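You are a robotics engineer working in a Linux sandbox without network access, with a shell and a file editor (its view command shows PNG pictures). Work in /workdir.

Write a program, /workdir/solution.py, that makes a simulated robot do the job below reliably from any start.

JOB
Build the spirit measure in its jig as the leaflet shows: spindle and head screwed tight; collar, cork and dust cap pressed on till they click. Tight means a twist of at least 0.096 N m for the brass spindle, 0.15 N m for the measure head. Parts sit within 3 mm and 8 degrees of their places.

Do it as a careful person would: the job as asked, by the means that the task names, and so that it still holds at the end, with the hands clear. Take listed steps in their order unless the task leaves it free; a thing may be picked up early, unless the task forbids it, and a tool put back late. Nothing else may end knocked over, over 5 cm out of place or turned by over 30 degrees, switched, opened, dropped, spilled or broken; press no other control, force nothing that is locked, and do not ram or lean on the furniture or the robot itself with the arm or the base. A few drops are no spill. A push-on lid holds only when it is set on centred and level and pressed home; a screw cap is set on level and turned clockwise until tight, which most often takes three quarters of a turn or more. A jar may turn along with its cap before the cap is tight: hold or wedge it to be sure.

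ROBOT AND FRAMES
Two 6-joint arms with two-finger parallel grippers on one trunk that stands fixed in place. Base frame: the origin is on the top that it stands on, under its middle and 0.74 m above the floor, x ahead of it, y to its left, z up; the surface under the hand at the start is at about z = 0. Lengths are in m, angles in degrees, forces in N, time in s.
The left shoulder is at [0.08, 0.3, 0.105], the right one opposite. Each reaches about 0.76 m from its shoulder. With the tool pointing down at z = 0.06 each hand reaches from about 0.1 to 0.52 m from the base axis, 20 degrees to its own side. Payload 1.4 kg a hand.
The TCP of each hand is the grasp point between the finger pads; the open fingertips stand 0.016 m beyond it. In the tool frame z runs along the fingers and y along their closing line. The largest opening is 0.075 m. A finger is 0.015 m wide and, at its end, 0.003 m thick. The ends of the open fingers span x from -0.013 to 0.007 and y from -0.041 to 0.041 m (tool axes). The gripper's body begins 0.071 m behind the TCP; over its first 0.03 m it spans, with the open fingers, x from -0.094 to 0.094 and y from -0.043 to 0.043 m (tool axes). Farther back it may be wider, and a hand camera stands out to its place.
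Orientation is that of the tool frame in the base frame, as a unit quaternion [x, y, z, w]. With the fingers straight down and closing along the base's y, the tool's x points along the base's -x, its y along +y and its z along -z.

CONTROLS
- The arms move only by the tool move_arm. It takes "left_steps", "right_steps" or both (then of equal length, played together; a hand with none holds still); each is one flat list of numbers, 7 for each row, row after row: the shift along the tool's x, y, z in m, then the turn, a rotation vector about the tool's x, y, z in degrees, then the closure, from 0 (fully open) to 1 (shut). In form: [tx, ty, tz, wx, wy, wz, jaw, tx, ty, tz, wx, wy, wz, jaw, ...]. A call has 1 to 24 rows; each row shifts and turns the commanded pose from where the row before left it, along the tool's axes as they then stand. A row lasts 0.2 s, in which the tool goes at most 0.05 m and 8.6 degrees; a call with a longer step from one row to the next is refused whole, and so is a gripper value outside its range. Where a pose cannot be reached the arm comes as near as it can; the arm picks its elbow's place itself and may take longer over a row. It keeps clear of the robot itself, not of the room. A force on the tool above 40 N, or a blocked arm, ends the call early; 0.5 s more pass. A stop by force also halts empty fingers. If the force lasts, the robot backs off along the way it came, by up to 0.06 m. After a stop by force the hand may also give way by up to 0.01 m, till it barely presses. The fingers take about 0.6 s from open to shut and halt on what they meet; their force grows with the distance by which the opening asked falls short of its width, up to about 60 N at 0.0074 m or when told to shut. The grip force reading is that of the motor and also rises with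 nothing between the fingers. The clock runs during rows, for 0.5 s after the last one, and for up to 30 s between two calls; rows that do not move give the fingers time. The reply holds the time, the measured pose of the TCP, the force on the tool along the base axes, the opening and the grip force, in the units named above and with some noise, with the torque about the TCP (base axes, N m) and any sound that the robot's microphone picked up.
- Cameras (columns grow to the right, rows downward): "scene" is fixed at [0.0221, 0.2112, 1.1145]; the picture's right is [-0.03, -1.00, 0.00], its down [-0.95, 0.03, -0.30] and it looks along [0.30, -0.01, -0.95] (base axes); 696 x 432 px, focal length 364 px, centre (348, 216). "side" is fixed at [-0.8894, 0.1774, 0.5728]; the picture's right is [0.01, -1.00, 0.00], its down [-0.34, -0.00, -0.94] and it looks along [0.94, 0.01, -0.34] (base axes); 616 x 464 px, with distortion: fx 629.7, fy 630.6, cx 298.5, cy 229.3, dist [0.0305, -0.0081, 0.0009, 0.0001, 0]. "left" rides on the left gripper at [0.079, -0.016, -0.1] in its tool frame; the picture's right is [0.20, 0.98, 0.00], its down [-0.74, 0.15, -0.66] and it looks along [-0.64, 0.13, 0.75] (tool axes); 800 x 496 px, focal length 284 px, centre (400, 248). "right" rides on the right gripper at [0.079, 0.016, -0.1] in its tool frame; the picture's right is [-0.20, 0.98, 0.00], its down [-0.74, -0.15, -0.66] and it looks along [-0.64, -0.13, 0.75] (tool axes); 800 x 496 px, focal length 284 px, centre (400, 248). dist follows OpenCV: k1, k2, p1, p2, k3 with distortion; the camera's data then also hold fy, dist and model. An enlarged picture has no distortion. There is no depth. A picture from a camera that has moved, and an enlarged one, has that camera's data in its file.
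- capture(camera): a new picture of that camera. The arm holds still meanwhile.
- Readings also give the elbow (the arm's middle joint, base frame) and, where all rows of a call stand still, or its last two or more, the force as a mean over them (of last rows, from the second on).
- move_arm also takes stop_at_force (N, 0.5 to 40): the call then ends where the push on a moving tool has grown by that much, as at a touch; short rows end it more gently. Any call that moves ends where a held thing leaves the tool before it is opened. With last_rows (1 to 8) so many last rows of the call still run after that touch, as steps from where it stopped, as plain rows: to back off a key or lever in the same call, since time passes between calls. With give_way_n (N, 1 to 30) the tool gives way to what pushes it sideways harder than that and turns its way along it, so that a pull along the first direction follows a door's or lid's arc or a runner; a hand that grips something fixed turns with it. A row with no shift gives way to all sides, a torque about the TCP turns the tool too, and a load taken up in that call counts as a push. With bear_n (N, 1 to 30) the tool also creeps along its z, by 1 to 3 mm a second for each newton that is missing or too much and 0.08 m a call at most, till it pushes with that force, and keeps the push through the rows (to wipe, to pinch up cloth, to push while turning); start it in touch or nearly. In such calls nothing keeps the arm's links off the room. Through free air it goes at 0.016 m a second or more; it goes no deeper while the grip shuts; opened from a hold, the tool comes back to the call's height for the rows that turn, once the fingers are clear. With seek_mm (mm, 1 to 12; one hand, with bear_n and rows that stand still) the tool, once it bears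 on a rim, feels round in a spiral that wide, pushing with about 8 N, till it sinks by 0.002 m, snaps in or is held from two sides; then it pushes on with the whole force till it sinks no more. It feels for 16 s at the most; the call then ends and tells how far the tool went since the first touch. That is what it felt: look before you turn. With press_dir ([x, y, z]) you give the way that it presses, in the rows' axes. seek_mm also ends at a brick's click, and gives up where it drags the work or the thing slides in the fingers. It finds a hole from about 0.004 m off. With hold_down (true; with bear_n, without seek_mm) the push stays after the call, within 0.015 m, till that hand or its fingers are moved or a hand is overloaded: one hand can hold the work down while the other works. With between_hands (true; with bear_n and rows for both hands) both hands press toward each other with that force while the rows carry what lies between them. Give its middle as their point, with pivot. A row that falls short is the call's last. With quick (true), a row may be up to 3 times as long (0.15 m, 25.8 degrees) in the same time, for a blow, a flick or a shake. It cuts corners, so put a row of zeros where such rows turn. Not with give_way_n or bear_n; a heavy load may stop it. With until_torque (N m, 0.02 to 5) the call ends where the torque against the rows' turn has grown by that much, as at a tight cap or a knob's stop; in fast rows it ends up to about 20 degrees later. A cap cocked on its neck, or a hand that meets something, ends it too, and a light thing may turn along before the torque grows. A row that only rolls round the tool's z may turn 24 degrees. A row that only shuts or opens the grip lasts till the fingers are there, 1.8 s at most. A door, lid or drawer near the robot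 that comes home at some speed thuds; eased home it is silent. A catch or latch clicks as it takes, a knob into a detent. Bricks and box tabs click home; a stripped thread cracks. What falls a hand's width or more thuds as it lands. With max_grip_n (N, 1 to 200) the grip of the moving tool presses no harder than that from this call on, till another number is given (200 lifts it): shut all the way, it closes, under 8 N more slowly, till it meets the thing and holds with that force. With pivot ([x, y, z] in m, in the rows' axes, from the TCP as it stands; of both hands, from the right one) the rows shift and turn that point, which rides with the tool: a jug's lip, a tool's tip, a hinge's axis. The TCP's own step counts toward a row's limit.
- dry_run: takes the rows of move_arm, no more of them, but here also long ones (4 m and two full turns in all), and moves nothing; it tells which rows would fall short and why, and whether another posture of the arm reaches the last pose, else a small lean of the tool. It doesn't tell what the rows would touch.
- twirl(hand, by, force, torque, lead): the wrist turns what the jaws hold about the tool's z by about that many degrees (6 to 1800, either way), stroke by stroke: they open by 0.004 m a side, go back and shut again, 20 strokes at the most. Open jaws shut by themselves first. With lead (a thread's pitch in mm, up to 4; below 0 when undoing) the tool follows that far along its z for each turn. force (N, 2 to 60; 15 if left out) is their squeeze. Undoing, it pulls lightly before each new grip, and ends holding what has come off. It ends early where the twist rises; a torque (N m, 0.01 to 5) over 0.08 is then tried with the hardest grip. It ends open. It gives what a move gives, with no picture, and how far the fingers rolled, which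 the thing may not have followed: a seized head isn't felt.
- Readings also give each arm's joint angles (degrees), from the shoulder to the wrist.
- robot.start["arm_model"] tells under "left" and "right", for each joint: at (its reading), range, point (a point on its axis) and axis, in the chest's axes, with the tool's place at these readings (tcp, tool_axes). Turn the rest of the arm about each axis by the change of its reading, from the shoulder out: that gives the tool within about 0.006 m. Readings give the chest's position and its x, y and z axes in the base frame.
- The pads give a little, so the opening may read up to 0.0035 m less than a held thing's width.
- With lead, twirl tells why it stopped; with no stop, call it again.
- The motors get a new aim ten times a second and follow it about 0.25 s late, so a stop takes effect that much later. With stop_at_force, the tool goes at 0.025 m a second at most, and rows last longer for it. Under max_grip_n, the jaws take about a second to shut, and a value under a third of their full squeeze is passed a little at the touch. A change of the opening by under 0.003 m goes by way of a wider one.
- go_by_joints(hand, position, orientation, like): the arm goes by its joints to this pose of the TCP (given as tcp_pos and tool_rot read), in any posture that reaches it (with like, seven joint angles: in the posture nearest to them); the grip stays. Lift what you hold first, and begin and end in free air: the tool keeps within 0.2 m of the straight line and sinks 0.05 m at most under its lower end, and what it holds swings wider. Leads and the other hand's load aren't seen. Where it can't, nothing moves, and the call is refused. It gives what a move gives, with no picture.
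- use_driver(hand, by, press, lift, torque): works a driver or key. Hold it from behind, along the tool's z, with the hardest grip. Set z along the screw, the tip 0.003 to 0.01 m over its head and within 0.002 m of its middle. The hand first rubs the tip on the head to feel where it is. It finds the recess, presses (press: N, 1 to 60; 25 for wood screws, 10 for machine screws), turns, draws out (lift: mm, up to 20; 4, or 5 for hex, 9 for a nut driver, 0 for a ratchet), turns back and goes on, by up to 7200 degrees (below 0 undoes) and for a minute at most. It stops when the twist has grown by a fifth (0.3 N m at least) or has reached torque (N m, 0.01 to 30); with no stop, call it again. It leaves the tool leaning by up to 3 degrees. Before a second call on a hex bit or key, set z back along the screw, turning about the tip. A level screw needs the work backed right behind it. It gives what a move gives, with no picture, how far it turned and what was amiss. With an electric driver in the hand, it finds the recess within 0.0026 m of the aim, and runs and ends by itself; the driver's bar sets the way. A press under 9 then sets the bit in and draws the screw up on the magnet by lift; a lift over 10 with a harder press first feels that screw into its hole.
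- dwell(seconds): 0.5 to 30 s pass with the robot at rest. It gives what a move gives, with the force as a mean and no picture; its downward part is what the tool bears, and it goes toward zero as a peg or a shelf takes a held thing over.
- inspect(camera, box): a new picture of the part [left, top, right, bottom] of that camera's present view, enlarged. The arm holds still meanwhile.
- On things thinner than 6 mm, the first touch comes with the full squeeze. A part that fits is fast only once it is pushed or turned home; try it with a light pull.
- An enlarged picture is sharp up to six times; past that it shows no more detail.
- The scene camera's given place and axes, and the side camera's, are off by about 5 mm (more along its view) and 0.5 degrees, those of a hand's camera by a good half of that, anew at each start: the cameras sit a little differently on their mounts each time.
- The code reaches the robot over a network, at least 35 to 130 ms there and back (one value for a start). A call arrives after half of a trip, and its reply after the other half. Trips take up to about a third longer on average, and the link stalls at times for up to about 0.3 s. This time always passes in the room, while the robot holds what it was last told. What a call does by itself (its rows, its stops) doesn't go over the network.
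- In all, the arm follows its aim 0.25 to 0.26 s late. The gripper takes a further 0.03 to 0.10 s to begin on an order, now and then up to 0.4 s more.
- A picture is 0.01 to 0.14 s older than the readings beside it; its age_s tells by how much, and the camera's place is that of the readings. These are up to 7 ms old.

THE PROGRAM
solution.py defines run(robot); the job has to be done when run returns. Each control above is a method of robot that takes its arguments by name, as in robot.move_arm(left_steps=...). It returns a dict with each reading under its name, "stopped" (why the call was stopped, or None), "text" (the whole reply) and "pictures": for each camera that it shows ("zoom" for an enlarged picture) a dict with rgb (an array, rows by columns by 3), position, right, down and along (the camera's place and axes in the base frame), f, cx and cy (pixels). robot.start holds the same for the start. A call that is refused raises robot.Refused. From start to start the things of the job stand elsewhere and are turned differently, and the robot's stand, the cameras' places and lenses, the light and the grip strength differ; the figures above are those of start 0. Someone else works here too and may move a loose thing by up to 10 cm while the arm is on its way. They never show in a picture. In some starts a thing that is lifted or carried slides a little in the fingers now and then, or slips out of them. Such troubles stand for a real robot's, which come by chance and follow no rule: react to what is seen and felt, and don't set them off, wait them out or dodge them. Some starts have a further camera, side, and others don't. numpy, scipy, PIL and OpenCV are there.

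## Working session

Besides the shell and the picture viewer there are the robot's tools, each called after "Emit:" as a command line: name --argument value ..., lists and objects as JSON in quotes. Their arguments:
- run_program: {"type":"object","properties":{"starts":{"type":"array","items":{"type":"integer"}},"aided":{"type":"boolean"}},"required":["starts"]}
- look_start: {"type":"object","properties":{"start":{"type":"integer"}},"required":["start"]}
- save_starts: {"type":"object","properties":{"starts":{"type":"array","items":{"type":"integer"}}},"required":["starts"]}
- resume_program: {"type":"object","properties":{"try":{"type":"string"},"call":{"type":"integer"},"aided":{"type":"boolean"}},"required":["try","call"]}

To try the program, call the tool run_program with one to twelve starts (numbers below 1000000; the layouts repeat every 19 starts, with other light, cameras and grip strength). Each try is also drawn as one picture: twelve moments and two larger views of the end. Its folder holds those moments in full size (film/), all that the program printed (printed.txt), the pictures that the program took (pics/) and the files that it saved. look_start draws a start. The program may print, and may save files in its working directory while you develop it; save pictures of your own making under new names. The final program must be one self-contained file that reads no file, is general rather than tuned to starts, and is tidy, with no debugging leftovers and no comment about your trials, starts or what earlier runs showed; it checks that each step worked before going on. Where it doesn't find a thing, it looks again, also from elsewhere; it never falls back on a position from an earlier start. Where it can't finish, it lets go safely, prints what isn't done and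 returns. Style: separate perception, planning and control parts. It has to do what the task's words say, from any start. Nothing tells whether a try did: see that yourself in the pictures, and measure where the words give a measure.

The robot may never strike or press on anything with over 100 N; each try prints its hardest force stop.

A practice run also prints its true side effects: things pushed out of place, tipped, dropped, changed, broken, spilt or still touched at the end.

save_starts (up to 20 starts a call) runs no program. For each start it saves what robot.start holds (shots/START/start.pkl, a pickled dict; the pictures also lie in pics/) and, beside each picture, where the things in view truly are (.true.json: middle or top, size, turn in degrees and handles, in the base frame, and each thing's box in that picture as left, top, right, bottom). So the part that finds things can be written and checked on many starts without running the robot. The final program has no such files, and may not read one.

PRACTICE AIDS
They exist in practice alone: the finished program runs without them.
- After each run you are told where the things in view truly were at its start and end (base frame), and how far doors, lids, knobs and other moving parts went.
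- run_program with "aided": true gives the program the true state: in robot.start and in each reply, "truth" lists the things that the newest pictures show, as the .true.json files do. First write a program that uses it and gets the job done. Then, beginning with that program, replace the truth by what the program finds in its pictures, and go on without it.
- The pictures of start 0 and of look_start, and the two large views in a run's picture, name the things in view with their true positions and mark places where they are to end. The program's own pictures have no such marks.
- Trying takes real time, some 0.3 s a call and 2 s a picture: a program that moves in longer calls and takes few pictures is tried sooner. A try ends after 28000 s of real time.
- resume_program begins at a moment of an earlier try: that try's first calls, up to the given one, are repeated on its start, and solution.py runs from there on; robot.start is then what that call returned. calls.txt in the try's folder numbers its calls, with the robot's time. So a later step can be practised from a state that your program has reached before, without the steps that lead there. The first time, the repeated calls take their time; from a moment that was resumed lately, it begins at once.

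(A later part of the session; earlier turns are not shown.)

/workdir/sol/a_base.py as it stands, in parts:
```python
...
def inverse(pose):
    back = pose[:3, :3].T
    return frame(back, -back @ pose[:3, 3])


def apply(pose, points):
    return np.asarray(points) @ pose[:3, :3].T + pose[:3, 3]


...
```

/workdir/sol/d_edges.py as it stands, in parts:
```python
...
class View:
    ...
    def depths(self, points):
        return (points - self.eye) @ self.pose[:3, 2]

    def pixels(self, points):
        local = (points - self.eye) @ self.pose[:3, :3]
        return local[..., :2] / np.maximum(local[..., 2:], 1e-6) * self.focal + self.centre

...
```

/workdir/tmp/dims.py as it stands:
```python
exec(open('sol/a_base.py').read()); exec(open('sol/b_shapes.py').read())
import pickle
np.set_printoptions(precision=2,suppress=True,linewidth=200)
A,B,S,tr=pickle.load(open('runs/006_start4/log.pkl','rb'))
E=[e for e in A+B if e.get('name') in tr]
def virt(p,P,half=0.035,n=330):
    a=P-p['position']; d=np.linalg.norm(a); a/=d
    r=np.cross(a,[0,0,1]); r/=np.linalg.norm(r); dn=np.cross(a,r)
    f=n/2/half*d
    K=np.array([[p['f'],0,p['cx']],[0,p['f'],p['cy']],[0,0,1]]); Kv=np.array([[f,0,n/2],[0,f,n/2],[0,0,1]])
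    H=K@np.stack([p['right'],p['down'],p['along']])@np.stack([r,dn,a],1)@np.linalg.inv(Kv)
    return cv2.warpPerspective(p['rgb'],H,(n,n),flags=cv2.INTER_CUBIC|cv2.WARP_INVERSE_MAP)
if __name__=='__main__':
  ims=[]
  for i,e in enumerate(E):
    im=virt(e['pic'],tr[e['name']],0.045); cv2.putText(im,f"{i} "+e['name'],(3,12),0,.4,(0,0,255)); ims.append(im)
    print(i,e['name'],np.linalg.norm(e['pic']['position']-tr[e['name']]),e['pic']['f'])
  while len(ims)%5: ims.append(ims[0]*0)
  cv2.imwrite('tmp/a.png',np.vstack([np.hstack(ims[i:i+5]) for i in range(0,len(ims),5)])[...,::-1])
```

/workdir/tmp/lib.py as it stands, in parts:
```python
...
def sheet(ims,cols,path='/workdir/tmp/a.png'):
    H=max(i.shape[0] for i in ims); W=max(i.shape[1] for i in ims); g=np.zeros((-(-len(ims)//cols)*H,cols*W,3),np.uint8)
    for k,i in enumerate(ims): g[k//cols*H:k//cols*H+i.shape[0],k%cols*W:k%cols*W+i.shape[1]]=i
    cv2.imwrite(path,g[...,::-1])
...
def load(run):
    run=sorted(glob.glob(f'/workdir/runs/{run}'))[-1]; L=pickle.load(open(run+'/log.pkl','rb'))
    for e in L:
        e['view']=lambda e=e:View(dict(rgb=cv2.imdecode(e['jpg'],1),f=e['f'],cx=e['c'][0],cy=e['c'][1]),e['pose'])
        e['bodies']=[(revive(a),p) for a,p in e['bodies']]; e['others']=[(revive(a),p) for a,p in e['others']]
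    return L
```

```bash
cd /workdir && cat tmp/dev.py tmp/run_a.py tmp/lib.py show.py mk.sh tmp/t3.py tmp/fake.py; cat runs/009_start0/notes.txt
```

```text
import pickle, time
np.set_printoptions(precision=2, suppress=True, linewidth=220)
LOG = []; TEXT = []; ROBOT = [None]; CLOCK = [0.0]
def fmt(a):
    if isinstance(a, (float, np.floating)): return '%.2f' % a
    return str(a)
def note(*words, view=None, bodies=(), others=()):
    line = '%5.0f ' % CLOCK[0] + ' '.join(fmt(w) for w in words)
    if view is not None:
        im = view.rgb.clip(0, 255).astype(np.uint8)
        LOG.append(dict(text=line, jpg=cv2.imencode('.webp', im, [cv2.IMWRITE_WEBP_QUALITY, 101])[1], f=view.focal, c=view.centre, pose=view.pose, bodies=[(describe(s), p) for s, p in bodies], others=[(describe(s), p) for s, p in others]))
        line = '[%d] ' % (len(LOG) - 1) + line
    TEXT.append(line)
def describe(s):
    for n, t in SHAPES.items():
        if t is s: return n
    if isinstance(s, Group): return ('Group', [(describe(a), p) for a, p in s.bodies])
    if isinstance(s, Fingers): return (type(s).__name__, s.half * 2)
    return (type(s).__name__,)
class Spy:
    def __init__(s, robot): s._r = robot; s.start = robot.start; s.Refused = robot.Refused; s.truth = {t['name']: t for t in robot.start.get('truth', [])}; s.n = 0
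    def __getattr__(s, name):
        def call(**k):
            r = getattr(s._r, name)(**k); s.n += 1
            CLOCK[0] = r.get('time_s', CLOCK[0])
            s.truth.update({t['name']: t for t in r.get('truth', [])})
            extra = [l for l in r['text'].split('\n') if l and not l.startswith(('left_', 'right_', 'time_s', 'chest')) and 'joints allow' not in l] if name not in ('inspect', 'capture') else []
            if extra or r.get('stopped'): note('  call', s.n, name, r.get('stopped'), extra)
            return r
        return call
def save():
    pickle.dump(LOG, open('log.pkl', 'wb')); open('notes.txt', 'w').write('\n'.join(TEXT) + '\n')
def run(robot):
    robot = Spy(robot)
    try:
        room = Room(Calibration()); arms = {h: Arm(robot, h, room) for h in SIDES}; look = Lookout(robot, room, arms)
        look.find_fixtures([look.scene_sight()])
        for a in arms.values(): look.park(a)
        s = look.scene_sight(3); note('scene', view=s.view); LOG[-1]['seen'] = s.seen > 0
        look.find_fixtures([s])
        note('jig', room.jig[:2, 3] * 1000, yaw_of(room.jig) / DEG)
        for a in arms.values():
            look.calibrate(a)
            s = look.hand_sight(a); note('wide', a.hand, view=s.view); LOG[-1]['seen'] = s.seen > 0
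            v = room.calibration.values[a.hand]; note(a.hand, v[:18] / DEG, v[18:21] * 1000, v[21:] / DEG, a.drag / DEG)
            look.park(a)
            s = look.hand_sight(a); note('wide', a.hand, view=s.view); LOG[-1]['seen'] = s.seen > 0
        note('jig', room.jig[:2, 3] * 1000, yaw_of(room.jig) / DEG)
    finally:
        save()
import glob,pickle,json,sys,time
for _f in sorted(glob.glob('/workdir/sol/[a-y]_*.py')): exec(compile(open(_f).read(),_f,'exec'))
np.set_printoptions(precision=2,suppress=True,linewidth=200)
def sheet(ims,cols,path='/workdir/tmp/a.png'):
    H=max(i.shape[0] for i in ims); W=max(i.shape[1] for i in ims); g=np.zeros((-(-len(ims)//cols)*H,cols*W,3),np.uint8)
    for k,i in enumerate(ims): g[k//cols*H:k//cols*H+i.shape[0],k%cols*W:k%cols*W+i.shape[1]]=i
    cv2.imwrite(path,g[...,::-1])
def draw(view,bodies,others=(),text='',flip=False,k=1):
    im=view.rgb.clip(0,255).astype(np.uint8).copy()
    if k!=1: im=cv2.resize(im,None,fx=k,fy=k,interpolation=cv2.INTER_CUBIC if k>1 else cv2.INTER_AREA)
    for j,(s,p) in enumerate(bodies):
        o=Outline(view,s,p,[b for b in list(bodies)+list(others) if b[0] is not s])
        for q in view.pixels(apply(p,o.points))*k-.5: cv2.circle(im,tuple(int(v*16) for v in q),12,[(0,255,255),(255,0,255),(255,255,0)][j%3],-1,cv2.LINE_AA,4)
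    if flip: im=im[::-1,::-1].copy()
    cv2.putText(im,text,(3,14),0,.5,(255,255,0)); return im
def revive(d):
    if isinstance(d,str): return SHAPES[d]
    if d[0]=='Group': return Group([(revive(a),p) for a,p in d[1]])
    return globals()[d[0]](*d[1:])
def load(run):
    run=sorted(glob.glob(f'/workdir/runs/{run}'))[-1]; L=pickle.load(open(run+'/log.pkl','rb'))
    for e in L:
        e['view']=lambda e=e:View(dict(rgb=cv2.imdecode(e['jpg'],1),f=e['f'],cx=e['c'][0],cy=e['c'][1]),e['pose'])
        e['bodies']=[(revive(a),p) for a,p in e['bodies']]; e['others']=[(revive(a),p) for a,p in e['others']]
    return L
#!/usr/bin/env python3
# usage: show.py cols scale run:idx,idx ...
exec(open('/workdir/tmp/lib.py').read())
import os
if os.path.exists('/workdir/tmp/a.png'): os.remove('/workdir/tmp/a.png')
ims=[]
for a in sys.argv[3:]:
    r,ix=a.split(':'); L=load(r)
    for i in ix.split(','):
        for j in (range(int(i.split('-')[0]),int(i.split('-')[1])+1) if '-' in i else [int(i)]):
            e=L[j]; v=e['view'](); ims.append(draw(v,e['bodies'],e['others'],text=f"{r[-7:]}[{j}] "+e['text'][:60],flip=v.size[0]==800,k=float(sys.argv[2])))
sheet(ims,int(sys.argv[1]))
#!/bin/sh
# usage: mk.sh extra files...   builds a development solution.py
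cd /workdir; cat sol/[a-y]_*.py tmp/dev.py "$@" > solution.py; python -c "import ast;ast.parse(open('solution.py').read())"
exec(open('tmp/lib.py').read())
ims=[];out=[]
for s in (0,1,5,7,14,15):
    L=load(f'009_start{s}'); row=[]
    for i,e in enumerate(L):
        if ' jig ' not in e['text']: continue
        v=e['view'](); x=np.array(e['text'].split('[')[1].strip(' ]').split(),float)*np.repeat([MM,DEG],3)
        g=e['bodies'][0][1]@inverse(twist(x)); hand=e['text'].split()[2]
        f=fit_jig(v,g,[],.05); row.append('%.2f'%f.support); out.append((s,i,f.pose,f.support))
        if f.support<.8: ims.append(draw(v,[(Jig(),f.pose)],text=f'{s} {i} {f.support:.2f}',flip=True,k=.75))
    print(s,row)
pickle.dump(out,open('tmp/jigfits.pkl','wb'))
if ims: sheet(ims[:9],3)
# a crude stand-in robot for catching programming errors
exec(open('solution.py').read())
import sys,os
class Fake:
    class Refused(Exception): pass
    def __init__(s,n):
        s.start=pickle.load(open(f'/workdir/shots/{n}/start.pkl','rb')); s.r=dict(s.start); s.p={h:read_pose(h,s.r) for h in SIDES}
        s.m={h:inverse(s.p[h])@camera_pose(s.r['pictures'][h]) for h in SIDES}
    def move_arm(s,**k):
        for h in SIDES:
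            rows=np.reshape(k.get(h+'_steps',[]),(-1,7)); assert len(rows)<=24
            for r in rows:
                assert np.linalg.norm(r[:3])<=.05 and np.linalg.norm(r[3:6])<=8.6
                s.p[h]=s.p[h]@twist(np.r_[r[:3],np.radians(r[3:6])]); s.r[h+'_gripper_width']=.075*(1-r[6]); s.r['time_s']+=.2
            q=np.degrees(joints_for(h,s.p[h])); g=SIDES[h]
            s.r.update({h+'_tcp_pos':s.p[h][:3,3],h+'_tool_rot':Rotation.from_matrix(s.p[h][:3,:3]).as_quat(),h+'_joint angles':[-g*q[0],q[1],0,q[2],q[3],90-g*q[4],-g*q[5]]})
        s.r['time_s']+=.6; s.r['text']=''; return dict(s.r)
    def capture(s,camera):
        p=dict(s.start['pictures'][camera])
        if camera in SIDES: C=s.p[camera]@s.m[camera]; p.update(position=C[:3,3],right=C[:3,0],down=C[:3,1],along=C[:3,2])
        return dict(pictures={camera:p},text='')
    def inspect(s,camera,box):
        p=s.capture(camera)['pictures'][camera]; H,W=p['rgb'].shape[:2]; k=W/(box[2]-box[0])
        p.update(rgb=cv2.resize(p['rgb'][box[1]:box[3],box[0]:box[2]],(W,H)),f=p['f']*k,cx=(p['cx']-box[0])*k,cy=(p['cy']-box[1])*k)
        return dict(pictures={'zoom':p},text='')
os.chdir('/tmp'); t=time.time()
try: run(Fake(int(sys.argv[1])))
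finally: print('\n'.join(TEXT),time.time()-t)
    4   call 2 move_arm None ["left joints allow a turn about the tool's z of: [120.0, -120.0]"]
   10   call 3 move_arm None ["right joints allow a turn about the tool's z of: [130.0, -130.0]"]
   13   call 4 move_arm None ["right joints allow a turn about the tool's z of: [120.0, -120.0]"]
[0]    13 scene
   13 jig [392.96 170.96] 45.00
   21   call 14 move_arm None ["left joints allow a turn about the tool's z of: [120.0, -120.0]"]
   22   call 15 move_arm None ["left joints allow a turn about the tool's z of: [120.0, -120.0]"]
[1]    22 mount left 0.85 [-3.46  1.    2.45  1.69 -5.18 -3.88]
   23   call 17 move_arm None ["left joints allow a turn about the tool's z of: [120.0, -120.0]"]
[2]    23 mount left 0.77 [-3.5   0.98  2.61 -0.41 -5.36 -5.94]
   25   call 19 move_arm None ["left joints allow a turn about the tool's z of: [120.0, -120.0]"]
[3]    25 mount left 0.84 [-3.36  0.95  2.43 -0.25 -5.22 -6.15]
[4]    25 jig left 0.90 [-11.06  -2.43  -8.25   0.82   4.13   1.27]
   30   call 22 move_arm None ["left joints allow a turn about the tool's z of: [220.0, -10.0]"]
[5]    30 jig left 0.82 [ 1.37 -0.72  2.95 -0.44  0.37 -0.29]
   35   call 24 move_arm None ["left joints allow a turn about the tool's z of: [30.0, -230.0]"]
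[6]    35 jig left 0.65 [ 1.81  2.97 -4.09  0.93 -0.47  0.22]
   39   call 26 move_arm None ["left joints allow a turn about the tool's z of: [20.0, -220.0]"]
[7]    39 jig left 0.88 [ 0.38 -1.36  0.88 -0.23  0.17  0.09]
[8]    39 wide left
   39 left [-0.86 -0.97  0.38 -1.2  -2.41  2.17  0.    0.05  0.05  0.23  0.12 -0.   -0.16  0.01 -0.01 -0.08  0.04 -0.09] [ 0.2  -0.48 -0.05] [-0.07 -0.4   0.04] [[-0.47 -1.24 -1.32 -1.3  -1.13 -1.19]
 [ 0.56  1.06  0.82  1.62  1.16  1.27]]
   45   call 29 move_arm None ["left joints allow a turn about the tool's z of: [110.0, -140.0]"]
   48   call 30 move_arm None ["left joints allow a turn about the tool's z of: [130.0, -120.0]"]
[9]    48 wide left
   54   call 32 move_arm None ["right joints allow a turn about the tool's z of: [130.0, -130.0]"]
   59   call 33 move_arm None ["right joints allow a turn about the tool's z of: [120.0, -120.0]"]
   60   call 34 move_arm None ["right joints allow a turn about the tool's z of: [120.0, -120.0]"]
[10]    60 mount right 0.91 [-5.84 -2.56 -1.33  6.3  -7.11  0.72]
   61   call 36 move_arm None ["right joints allow a turn about the tool's z of: [120.0, -120.0]"]
[11]    61 mount right 0.79 [-5.83 -2.57 -1.36  5.84 -7.17  0.09]
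   63   call 38 move_arm None ["right joints allow a turn about the tool's z of: [120.0, -120.0]"]
[12]    63 mount right 0.88 [-5.83 -2.56 -1.37  5.71 -7.9   0.07]
[13]    63 jig right 0.86 [ 1.09  7.12  8.37  1.95 -1.01 -2.26]
   66   call 41 move_arm None ["right joints allow a turn about the tool's z of: [150.0, -90.0]"]
[14]    66 jig right 0.70 [ 6.04  2.6  -5.57 -1.05 -1.07 -0.9 ]
   68   call 43 move_arm None ["right joints allow a turn about the tool's z of: [110.0, -120.0]"]
[15]    68 jig right 0.78 [-4.65  1.63  5.05  0.82  0.65  0.64]
   71   call 45 move_arm None ["right joints allow a turn about the tool's z of: [80.0, -150.0]"]
[16]    71 jig right 0.85 [ 0.37 -0.28 -1.04  0.58  0.43  0.02]
[17]    71 wide right
   71 right [-1.39  1.69 -1.09  2.31 -0.69 -3.4   0.   -0.    0.06  0.28 -0.04 -0.    0.08  0.    0.   -0.1   0.03 -0.21] [ 0.4   1.53 -0.71] [-0.03 -0.86 -0.12] [[-0.44 -1.54 -1.48 -1.47 -1.16 -1.16]
 [ 0.57  1.32  1.08  1.27  1.33  1.17]]
   78   call 48 move_arm None ["right joints allow a turn about the tool's z of: [110.0, -150.0]"]
   82   call 49 move_arm None ["right joints allow a turn about the tool's z of: [120.0, -130.0]"]
[18]    82 wide right
   82 jig [399.46 164.97] 44.46
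```

View /workdir/start0/pics/000_scene.png

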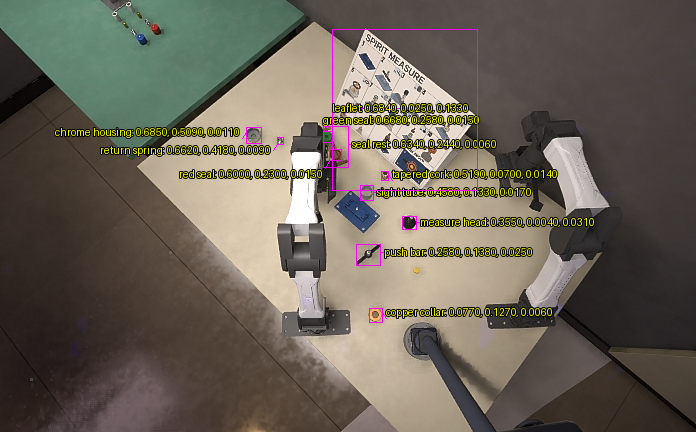

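```bash
cd /workdir && cat > tmp/t4.py <<'E'
exec(open('tmp/lib.py').read())
F=pickle.load(open('tmp/jigfits.pkl','rb'))
ims=[]
for s,i,p,sup in F:
    v=load(f'009_start{s}')[i]['view']()
    e=apply(inverse(p),v.eye); print(s,i,'%.2f'%sup,'elev %.0f'%np.degrees(np.arctan2(e[2],np.hypot(e[0],e[1]))),'az %.0f'%np.degrees(np.arctan2(e[1],e[0])),'d %.0f'%(np.linalg.norm(e)*1000),'px/mm %.1f'%(v.focal/np.linalg.norm(e)/1000))
E
python tmp/t4.py; cat tmp/dims2.py | head -80
```

```text
0 4 0.90 elev 43 az 117 d 312 px/mm 1.9
0 5 0.82 elev 41 az -167 d 269 px/mm 2.7
0 6 0.66 elev 18 az 92 d 358 px/mm 3.8
0 7 0.88 elev 42 az 46 d 267 px/mm 2.9
0 13 0.86 elev 42 az -174 d 263 px/mm 2.0
0 14 0.70 elev 30 az -149 d 311 px/mm 3.3
0 15 0.78 elev 18 az -174 d 344 px/mm 4.2
0 16 0.86 elev 29 az 160 d 300 px/mm 3.2
1 4 0.84 elev 44 az -15 d 272 px/mm 1.9
1 5 0.71 elev 19 az -12 d 350 px/mm 4.0
1 6 0.74 elev 31 az -12 d 299 px/mm 3.3
1 7 0.69 elev 31 az -38 d 313 px/mm 3.0
1 13 0.92 elev 59 az 56 d 300 px/mm 1.7
1 14 0.78 elev 29 az 109 d 303 px/mm 3.8
1 15 0.77 elev 54 az -18 d 235 px/mm 2.4
1 16 0.84 elev 29 az 9 d 303 px/mm 3.5
5 4 0.85 elev 27 az 23 d 329 px/mm 1.9
5 5 0.85 elev 40 az 25 d 270 px/mm 2.7
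5 6 0.71 elev 20 az -1 d 437 px/mm 3.8
5 7 0.60 elev 29 az -23 d 327 px/mm 3.5
5 13 0.88 elev 60 az 97 d 298 px/mm 2.4
5 14 0.83 elev 43 az 151 d 255 px/mm 2.7
5 15 0.87 elev 70 az 14 d 232 px/mm 2.3
5 16 0.83 elev 43 az 48 d 259 px/mm 2.6
7 4 0.81 elev 29 az -9 d 311 px/mm 2.1
7 5 0.90 elev 43 az 15 d 261 px/mm 1.8
7 6 0.77 elev 22 az -32 d 406 px/mm 3.9
7 7 0.69 elev 31 az -54 d 306 px/mm 3.4
7 8 0.86 elev 43 az -6 d 261 px/mm 3.0
7 14 0.88 elev 61 az 60 d 302 px/mm 1.7
7 15 0.87 elev 43 az 136 d 264 px/mm 2.9
7 16 0.73 elev 19 az 89 d 340 px/mm 3.8
7 17 0.81 elev 30 az 11 d 294 px/mm 3.5
14 4 0.93 elev 59 az 125 d 300 px/mm 1.7
14 5 0.75 elev 29 az 167 d 306 px/mm 3.5
15 4 0.67 elev 29 az 147 d 319 px/mm 2.0
15 5 0.88 elev 39 az -161 d 264 px/mm 2.7
15 6 0.77 elev 40 az 123 d 275 px/mm 2.8
15 7 0.68 elev 52 az 101 d 247 px/mm 3.1
15 13 0.93 elev 44 az -148 d 306 px/mm 1.8
15 14 0.67 elev 22 az -148 d 377 px/mm 3.7
exec(open('tmp/dims.py').read().replace("__name__=='__main__'","0")); exec(open('sol/d_edges.py').read())
import sys
def P(m,*pts):
    out=[]
    for p in pts:
        if isinstance(p,str): m=p
        else: out.append((p[0],p[1],m))
    return out
DEF={
'push bar':(lambda d:Shape(P('black',(0,0),(11.2,0),(12,.8),(12,d['h']-.8),(11.2,d['h']),'steel',(d['r'],d['h']),(d['r'],d['s']-d['c']),(d['r']-d['c'],d['s']),(d['t'],d['s']),(d['t'],48.2),(d['t']-.8,49),(0,49)),(d['L'],d['w'],d['b0'],d['b1'])),dict(h=13,r=6.5,s=39,c=.8,t=3,L=46,w=4.5,b0=1,b1=8)),
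'return spring':(lambda d:Shape(P('steel',(d['i']+.6,0),(8.9,0),(9.5,.6),(9.5,17.4),(8.9,18),(d['i']+.6,18),(d['i'],17.4),(d['i'],.6))),dict(i=7.3)),
'chrome housing':(lambda d:Shape(P('chrome',(d['o'],0),(23.2,0),(24,.8),(24,21-d['c']),(24-d['c'],21),(d['i']+d['e'],21),(d['i'],21-d['e']),(d['i'],d['f']),(d['o'],d['f']))),dict(o=7.3,i=21,f=6,c=.8,e=.8)),
'brass spindle':(lambda d:Shape(P('brass',(0,0),(8.2,0),(9,.8),(9,d['h']-.8),(8.2,d['h']),(d['r'],d['h']),(d['r'],d['s']-d['c']),(d['r']-d['c'],d['s']),(d['t'],d['s']),(d['t'],52.2),(d['t']-.8,53),(0,53))),dict(h=10,r=6.5,s=44,c=.8,t=3)),
'red seal':(lambda d:Shape(P('red',(d['i']+d['e'],0),(20-d['c'],0),(20,d['c']),(20,5-d['c']),(20-d['c'],5),(d['i']+d['e'],5),(d['i'],5-d['e']),(d['i'],d['e']))),dict(i=14,c=.8,e=.8)),
'green seal':(lambda d:Shape(P('green',(d['i']+d['e'],0),(20-d['c'],0),(20,d['c']),(20,5-d['c']),(20-d['c'],5),(d['i']+d['e'],5),(d['i'],5-d['e']),(d['i'],d['e']))),dict(i=7,c=.8,e=.8)),
'sight tube':(lambda d:Shape(P('glass',(d['i']+d['e'],0),(20-d['c'],0),(20,d['c']),(20,34-d['c']),(20-d['c'],34),(d['i']+d['e'],34),(d['i'],34-d['e']),(d['i'],d['e']))),dict(i=17.5,c=.4,e=.4)),
'measure head':(lambda d:Shape(P('black',(0,0),(21.2,0),(22,.8),(22,d['h']-.8),(21.2,d['h']),(d['b'],d['h']),(d['b'],d['k']-.8),(d['b']-.8,d['k']),(d['r'],d['k']),(d['r'],d['s']-.6),(d['r']-.6,d['s']),'steel',(d['t'],d['s']),(d['t'],62-d['c']),(d['t']-d['c'],62),(0,62))),dict(h=13,b=9,k=24,r=6.75,s=52,t=5.5,c=.8)),
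'copper collar':(lambda d:Shape(P('copper',(d['i']+d['e'],0),(19-d['c'],0),(19,d['c']),(19,12-d['c']),(19-d['c'],12),(d['i']+d['e'],12),(d['i'],12-d['e']),(d['i'],d['e']))),dict(i=9.5,c=1.2,e=.8)),
'tapered cork':(lambda d:Shape(P('cork',(d['i'],0),(12-d['c'],0),(12,d['c']),(d['t'],28-d['c']),(d['t']-d['c'],28),(d['i']+d['e'],28),(d['i'],28-d['e']))),dict(i=7,t=10,c=.6,e=.4)),
'dust cap':(lambda d:Shape(P('yellow',(0,0),(8-d['e'],0),(8,d['e']),(8,14-d['c']),(8-d['c'],14),(0,14))),dict(c=.8,e=.6)),
}
CEN={0:(165,146),1:(164,160),4:(180,170),5:(160,160),6:(150,170),3:(104,140),7:(145,120),8:(182,135),9:(172,155),10:(150,195),11:(182,148),12:(167,176),13:(164,170),14:(166,170),15:(182,166),16:(186,166)}
def overlay(view,shape,pose,others=(),half=0.035,n=540):
    P0=apply(pose,[0,0,shape.height/2]); a=P0-view.eye; d=np.linalg.norm(a); a/=d
    r=unit(np.cross(a,[0,0,1])); dn=np.cross(a,r); f=n/2/half*d
    K=np.array([[view.focal,0,view.centre[0]-.5],[0,view.focal,view.centre[1]-.5],[0,0,1]]); Kv=np.array([[f,0,n/2],[0,f,n/2],[0,0,1]])
    H=K@view.pose[:3,:3].T@np.stack([r,dn,a],1)@np.linalg.inv(Kv)
    im=cv2.warpPerspective(view.rgb,H,(n,n),flags=cv2.INTER_CUBIC|cv2.WARP_INVERSE_MAP).clip(0,255).astype(np.uint8)
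    o=Outline(view,shape,pose,others); L=(apply(pose,o.points)-view.eye)@np.stack([r,dn,a],1)
    for q in L[:,:2]/L[:,2:]*f+n/2: cv2.circle(im,tuple(int(v*16) for v in q),14,(0,255,255),-1,cv2.LINE_AA,4)
    return im
if __name__=='__main__':
  ims=[]
  for name,(mk,d0) in DEF.items():
    d=dict(d0); obs=[]
    for i,e in enumerate(E):
        if e['name']!=name or i not in CEN: continue
        v=View(e['pic']); c=tr[name]; a=c-v.eye; r=unit(np.cross(a,UP)); dn=unit(np.cross(a,r))
        c=c+(r*(CEN[i][0]-165)+dn*(CEN[i][1]-165))*0.045/165; sh=mk(d)
        best=None
        for k in (.94,1,1.06):
            g=upright(v.eye+(c-v.eye)*k-UP*sh.height/2,np.radians(-139))
            f=fit_outline(v,sh,g,[.02,.02,.02,.05,.05,.05],search=.006); f=fit_outline(v,sh,g,[.02,.02,.02,.05,.05,.05],start=f.pose)
            if best is None or f.support>best.support: best=f
        obs.append([v,best.pose,best.support])
    keys=list(d)
    for it in range(4):
        # Gauss-Newton on the dimensions by distance to measured edge points
        sh=mk(d); rows=[];rhs=[];n=len(obs)
        for j,(v,pose,_) in enumerate(obs):
            px,nm,sl=Outline(v,sh,pose,()).at(pose); off,w=nearest_edges(v,px,nm,4 if it<2 else 2.5); w=w/(1+(off/1.5)**2)
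            Jd=[]
            for k in keys:
                p2,n2,_=Outline(v,mk({**d,k:d[k]+.1}),pose,()).at(pose)
                D=np.linalg.norm(px[:,None]-p2,axis=2)+5*(1-nm@n2.T); m=D.argmin(1); dd=((p2[m]-px)*unit(nm+n2[m])).sum(1)/.1
                Jd.append(np.where((D.min(1)<4)&(abs(dd)<12),dd,0))
            Jp=np.zeros((len(px),6*n)); Jp[:,6*j:6*j+6]=sl
            rows.append(np.c_[Jp,np.array(Jd).T]*np.sqrt(w)[:,None]); rhs.append(off*np.sqrt(w))
        Jm=np.vstack(rows); pr=np.r_[np.tile([50,50,50,30,30,30],n),np.ones(len(keys))*2.]
        x=np.linalg.solve(Jm.T@Jm+np.diag(pr**2),Jm.T@np.concatenate(rhs))
        for j in range(n): obs[j][1]=obs[j][1]@twist(x[6*j:6*j+6])
        for k,dx in zip(keys,x[6*n:]): d[k]=max(.1,d[k]+dx)
    print(name,{k:round(float(v),2) for k,v in d.items()},[round(o[2],2) for o in obs],[round(fit_outline(v,mk(d),p,[.02,.02,.02,.05,.05,.05]).support,2) for v,p,_ in obs])
    ims.append(overlay(obs[-1][0],mk(d),obs[-1][1],half=max(.018,mk(d).radius*1.3,mk(d).height*.62),n=480))
  while len(ims)%4: ims.append(ims[0]*0)
  cv2.imwrite('tmp/a.png',np.vstack([np.hstack(ims[i:i+4]) for i in range(0,len(ims),4)])[...,::-1])
```

```bash
cd /workdir && cat > tmp/t4.py <<'E'
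exec(open('tmp/lib.py').read())
F=pickle.load(open('tmp/jigfits.pkl','rb'))
ims=[]
for s,i,p,sup in F:
    if (s,i) not in ((0,5),(0,7),(5,15),(1,14),(0,15),(7,15)): continue
    v=load(f'009_start{s}')[i]['view']()
    c=v.pixels(p[:3,3]+[0,0,.01]); h=.075*v.focal/v.depths(p[:3,3])
    im=cv2.getRectSubPix(v.rgb,(int(2*h),int(1.5*h)),tuple(c.astype(float))); im=cv2.resize(im,(800,600),interpolation=cv2.INTER_CUBIC)
    ims.append((255*(im.clip(0,255)/255)**.7).astype(np.uint8)[::-1,::-1])
sheet(ims,2)
E
python tmp/t4.py
```

```text
(no output)
```

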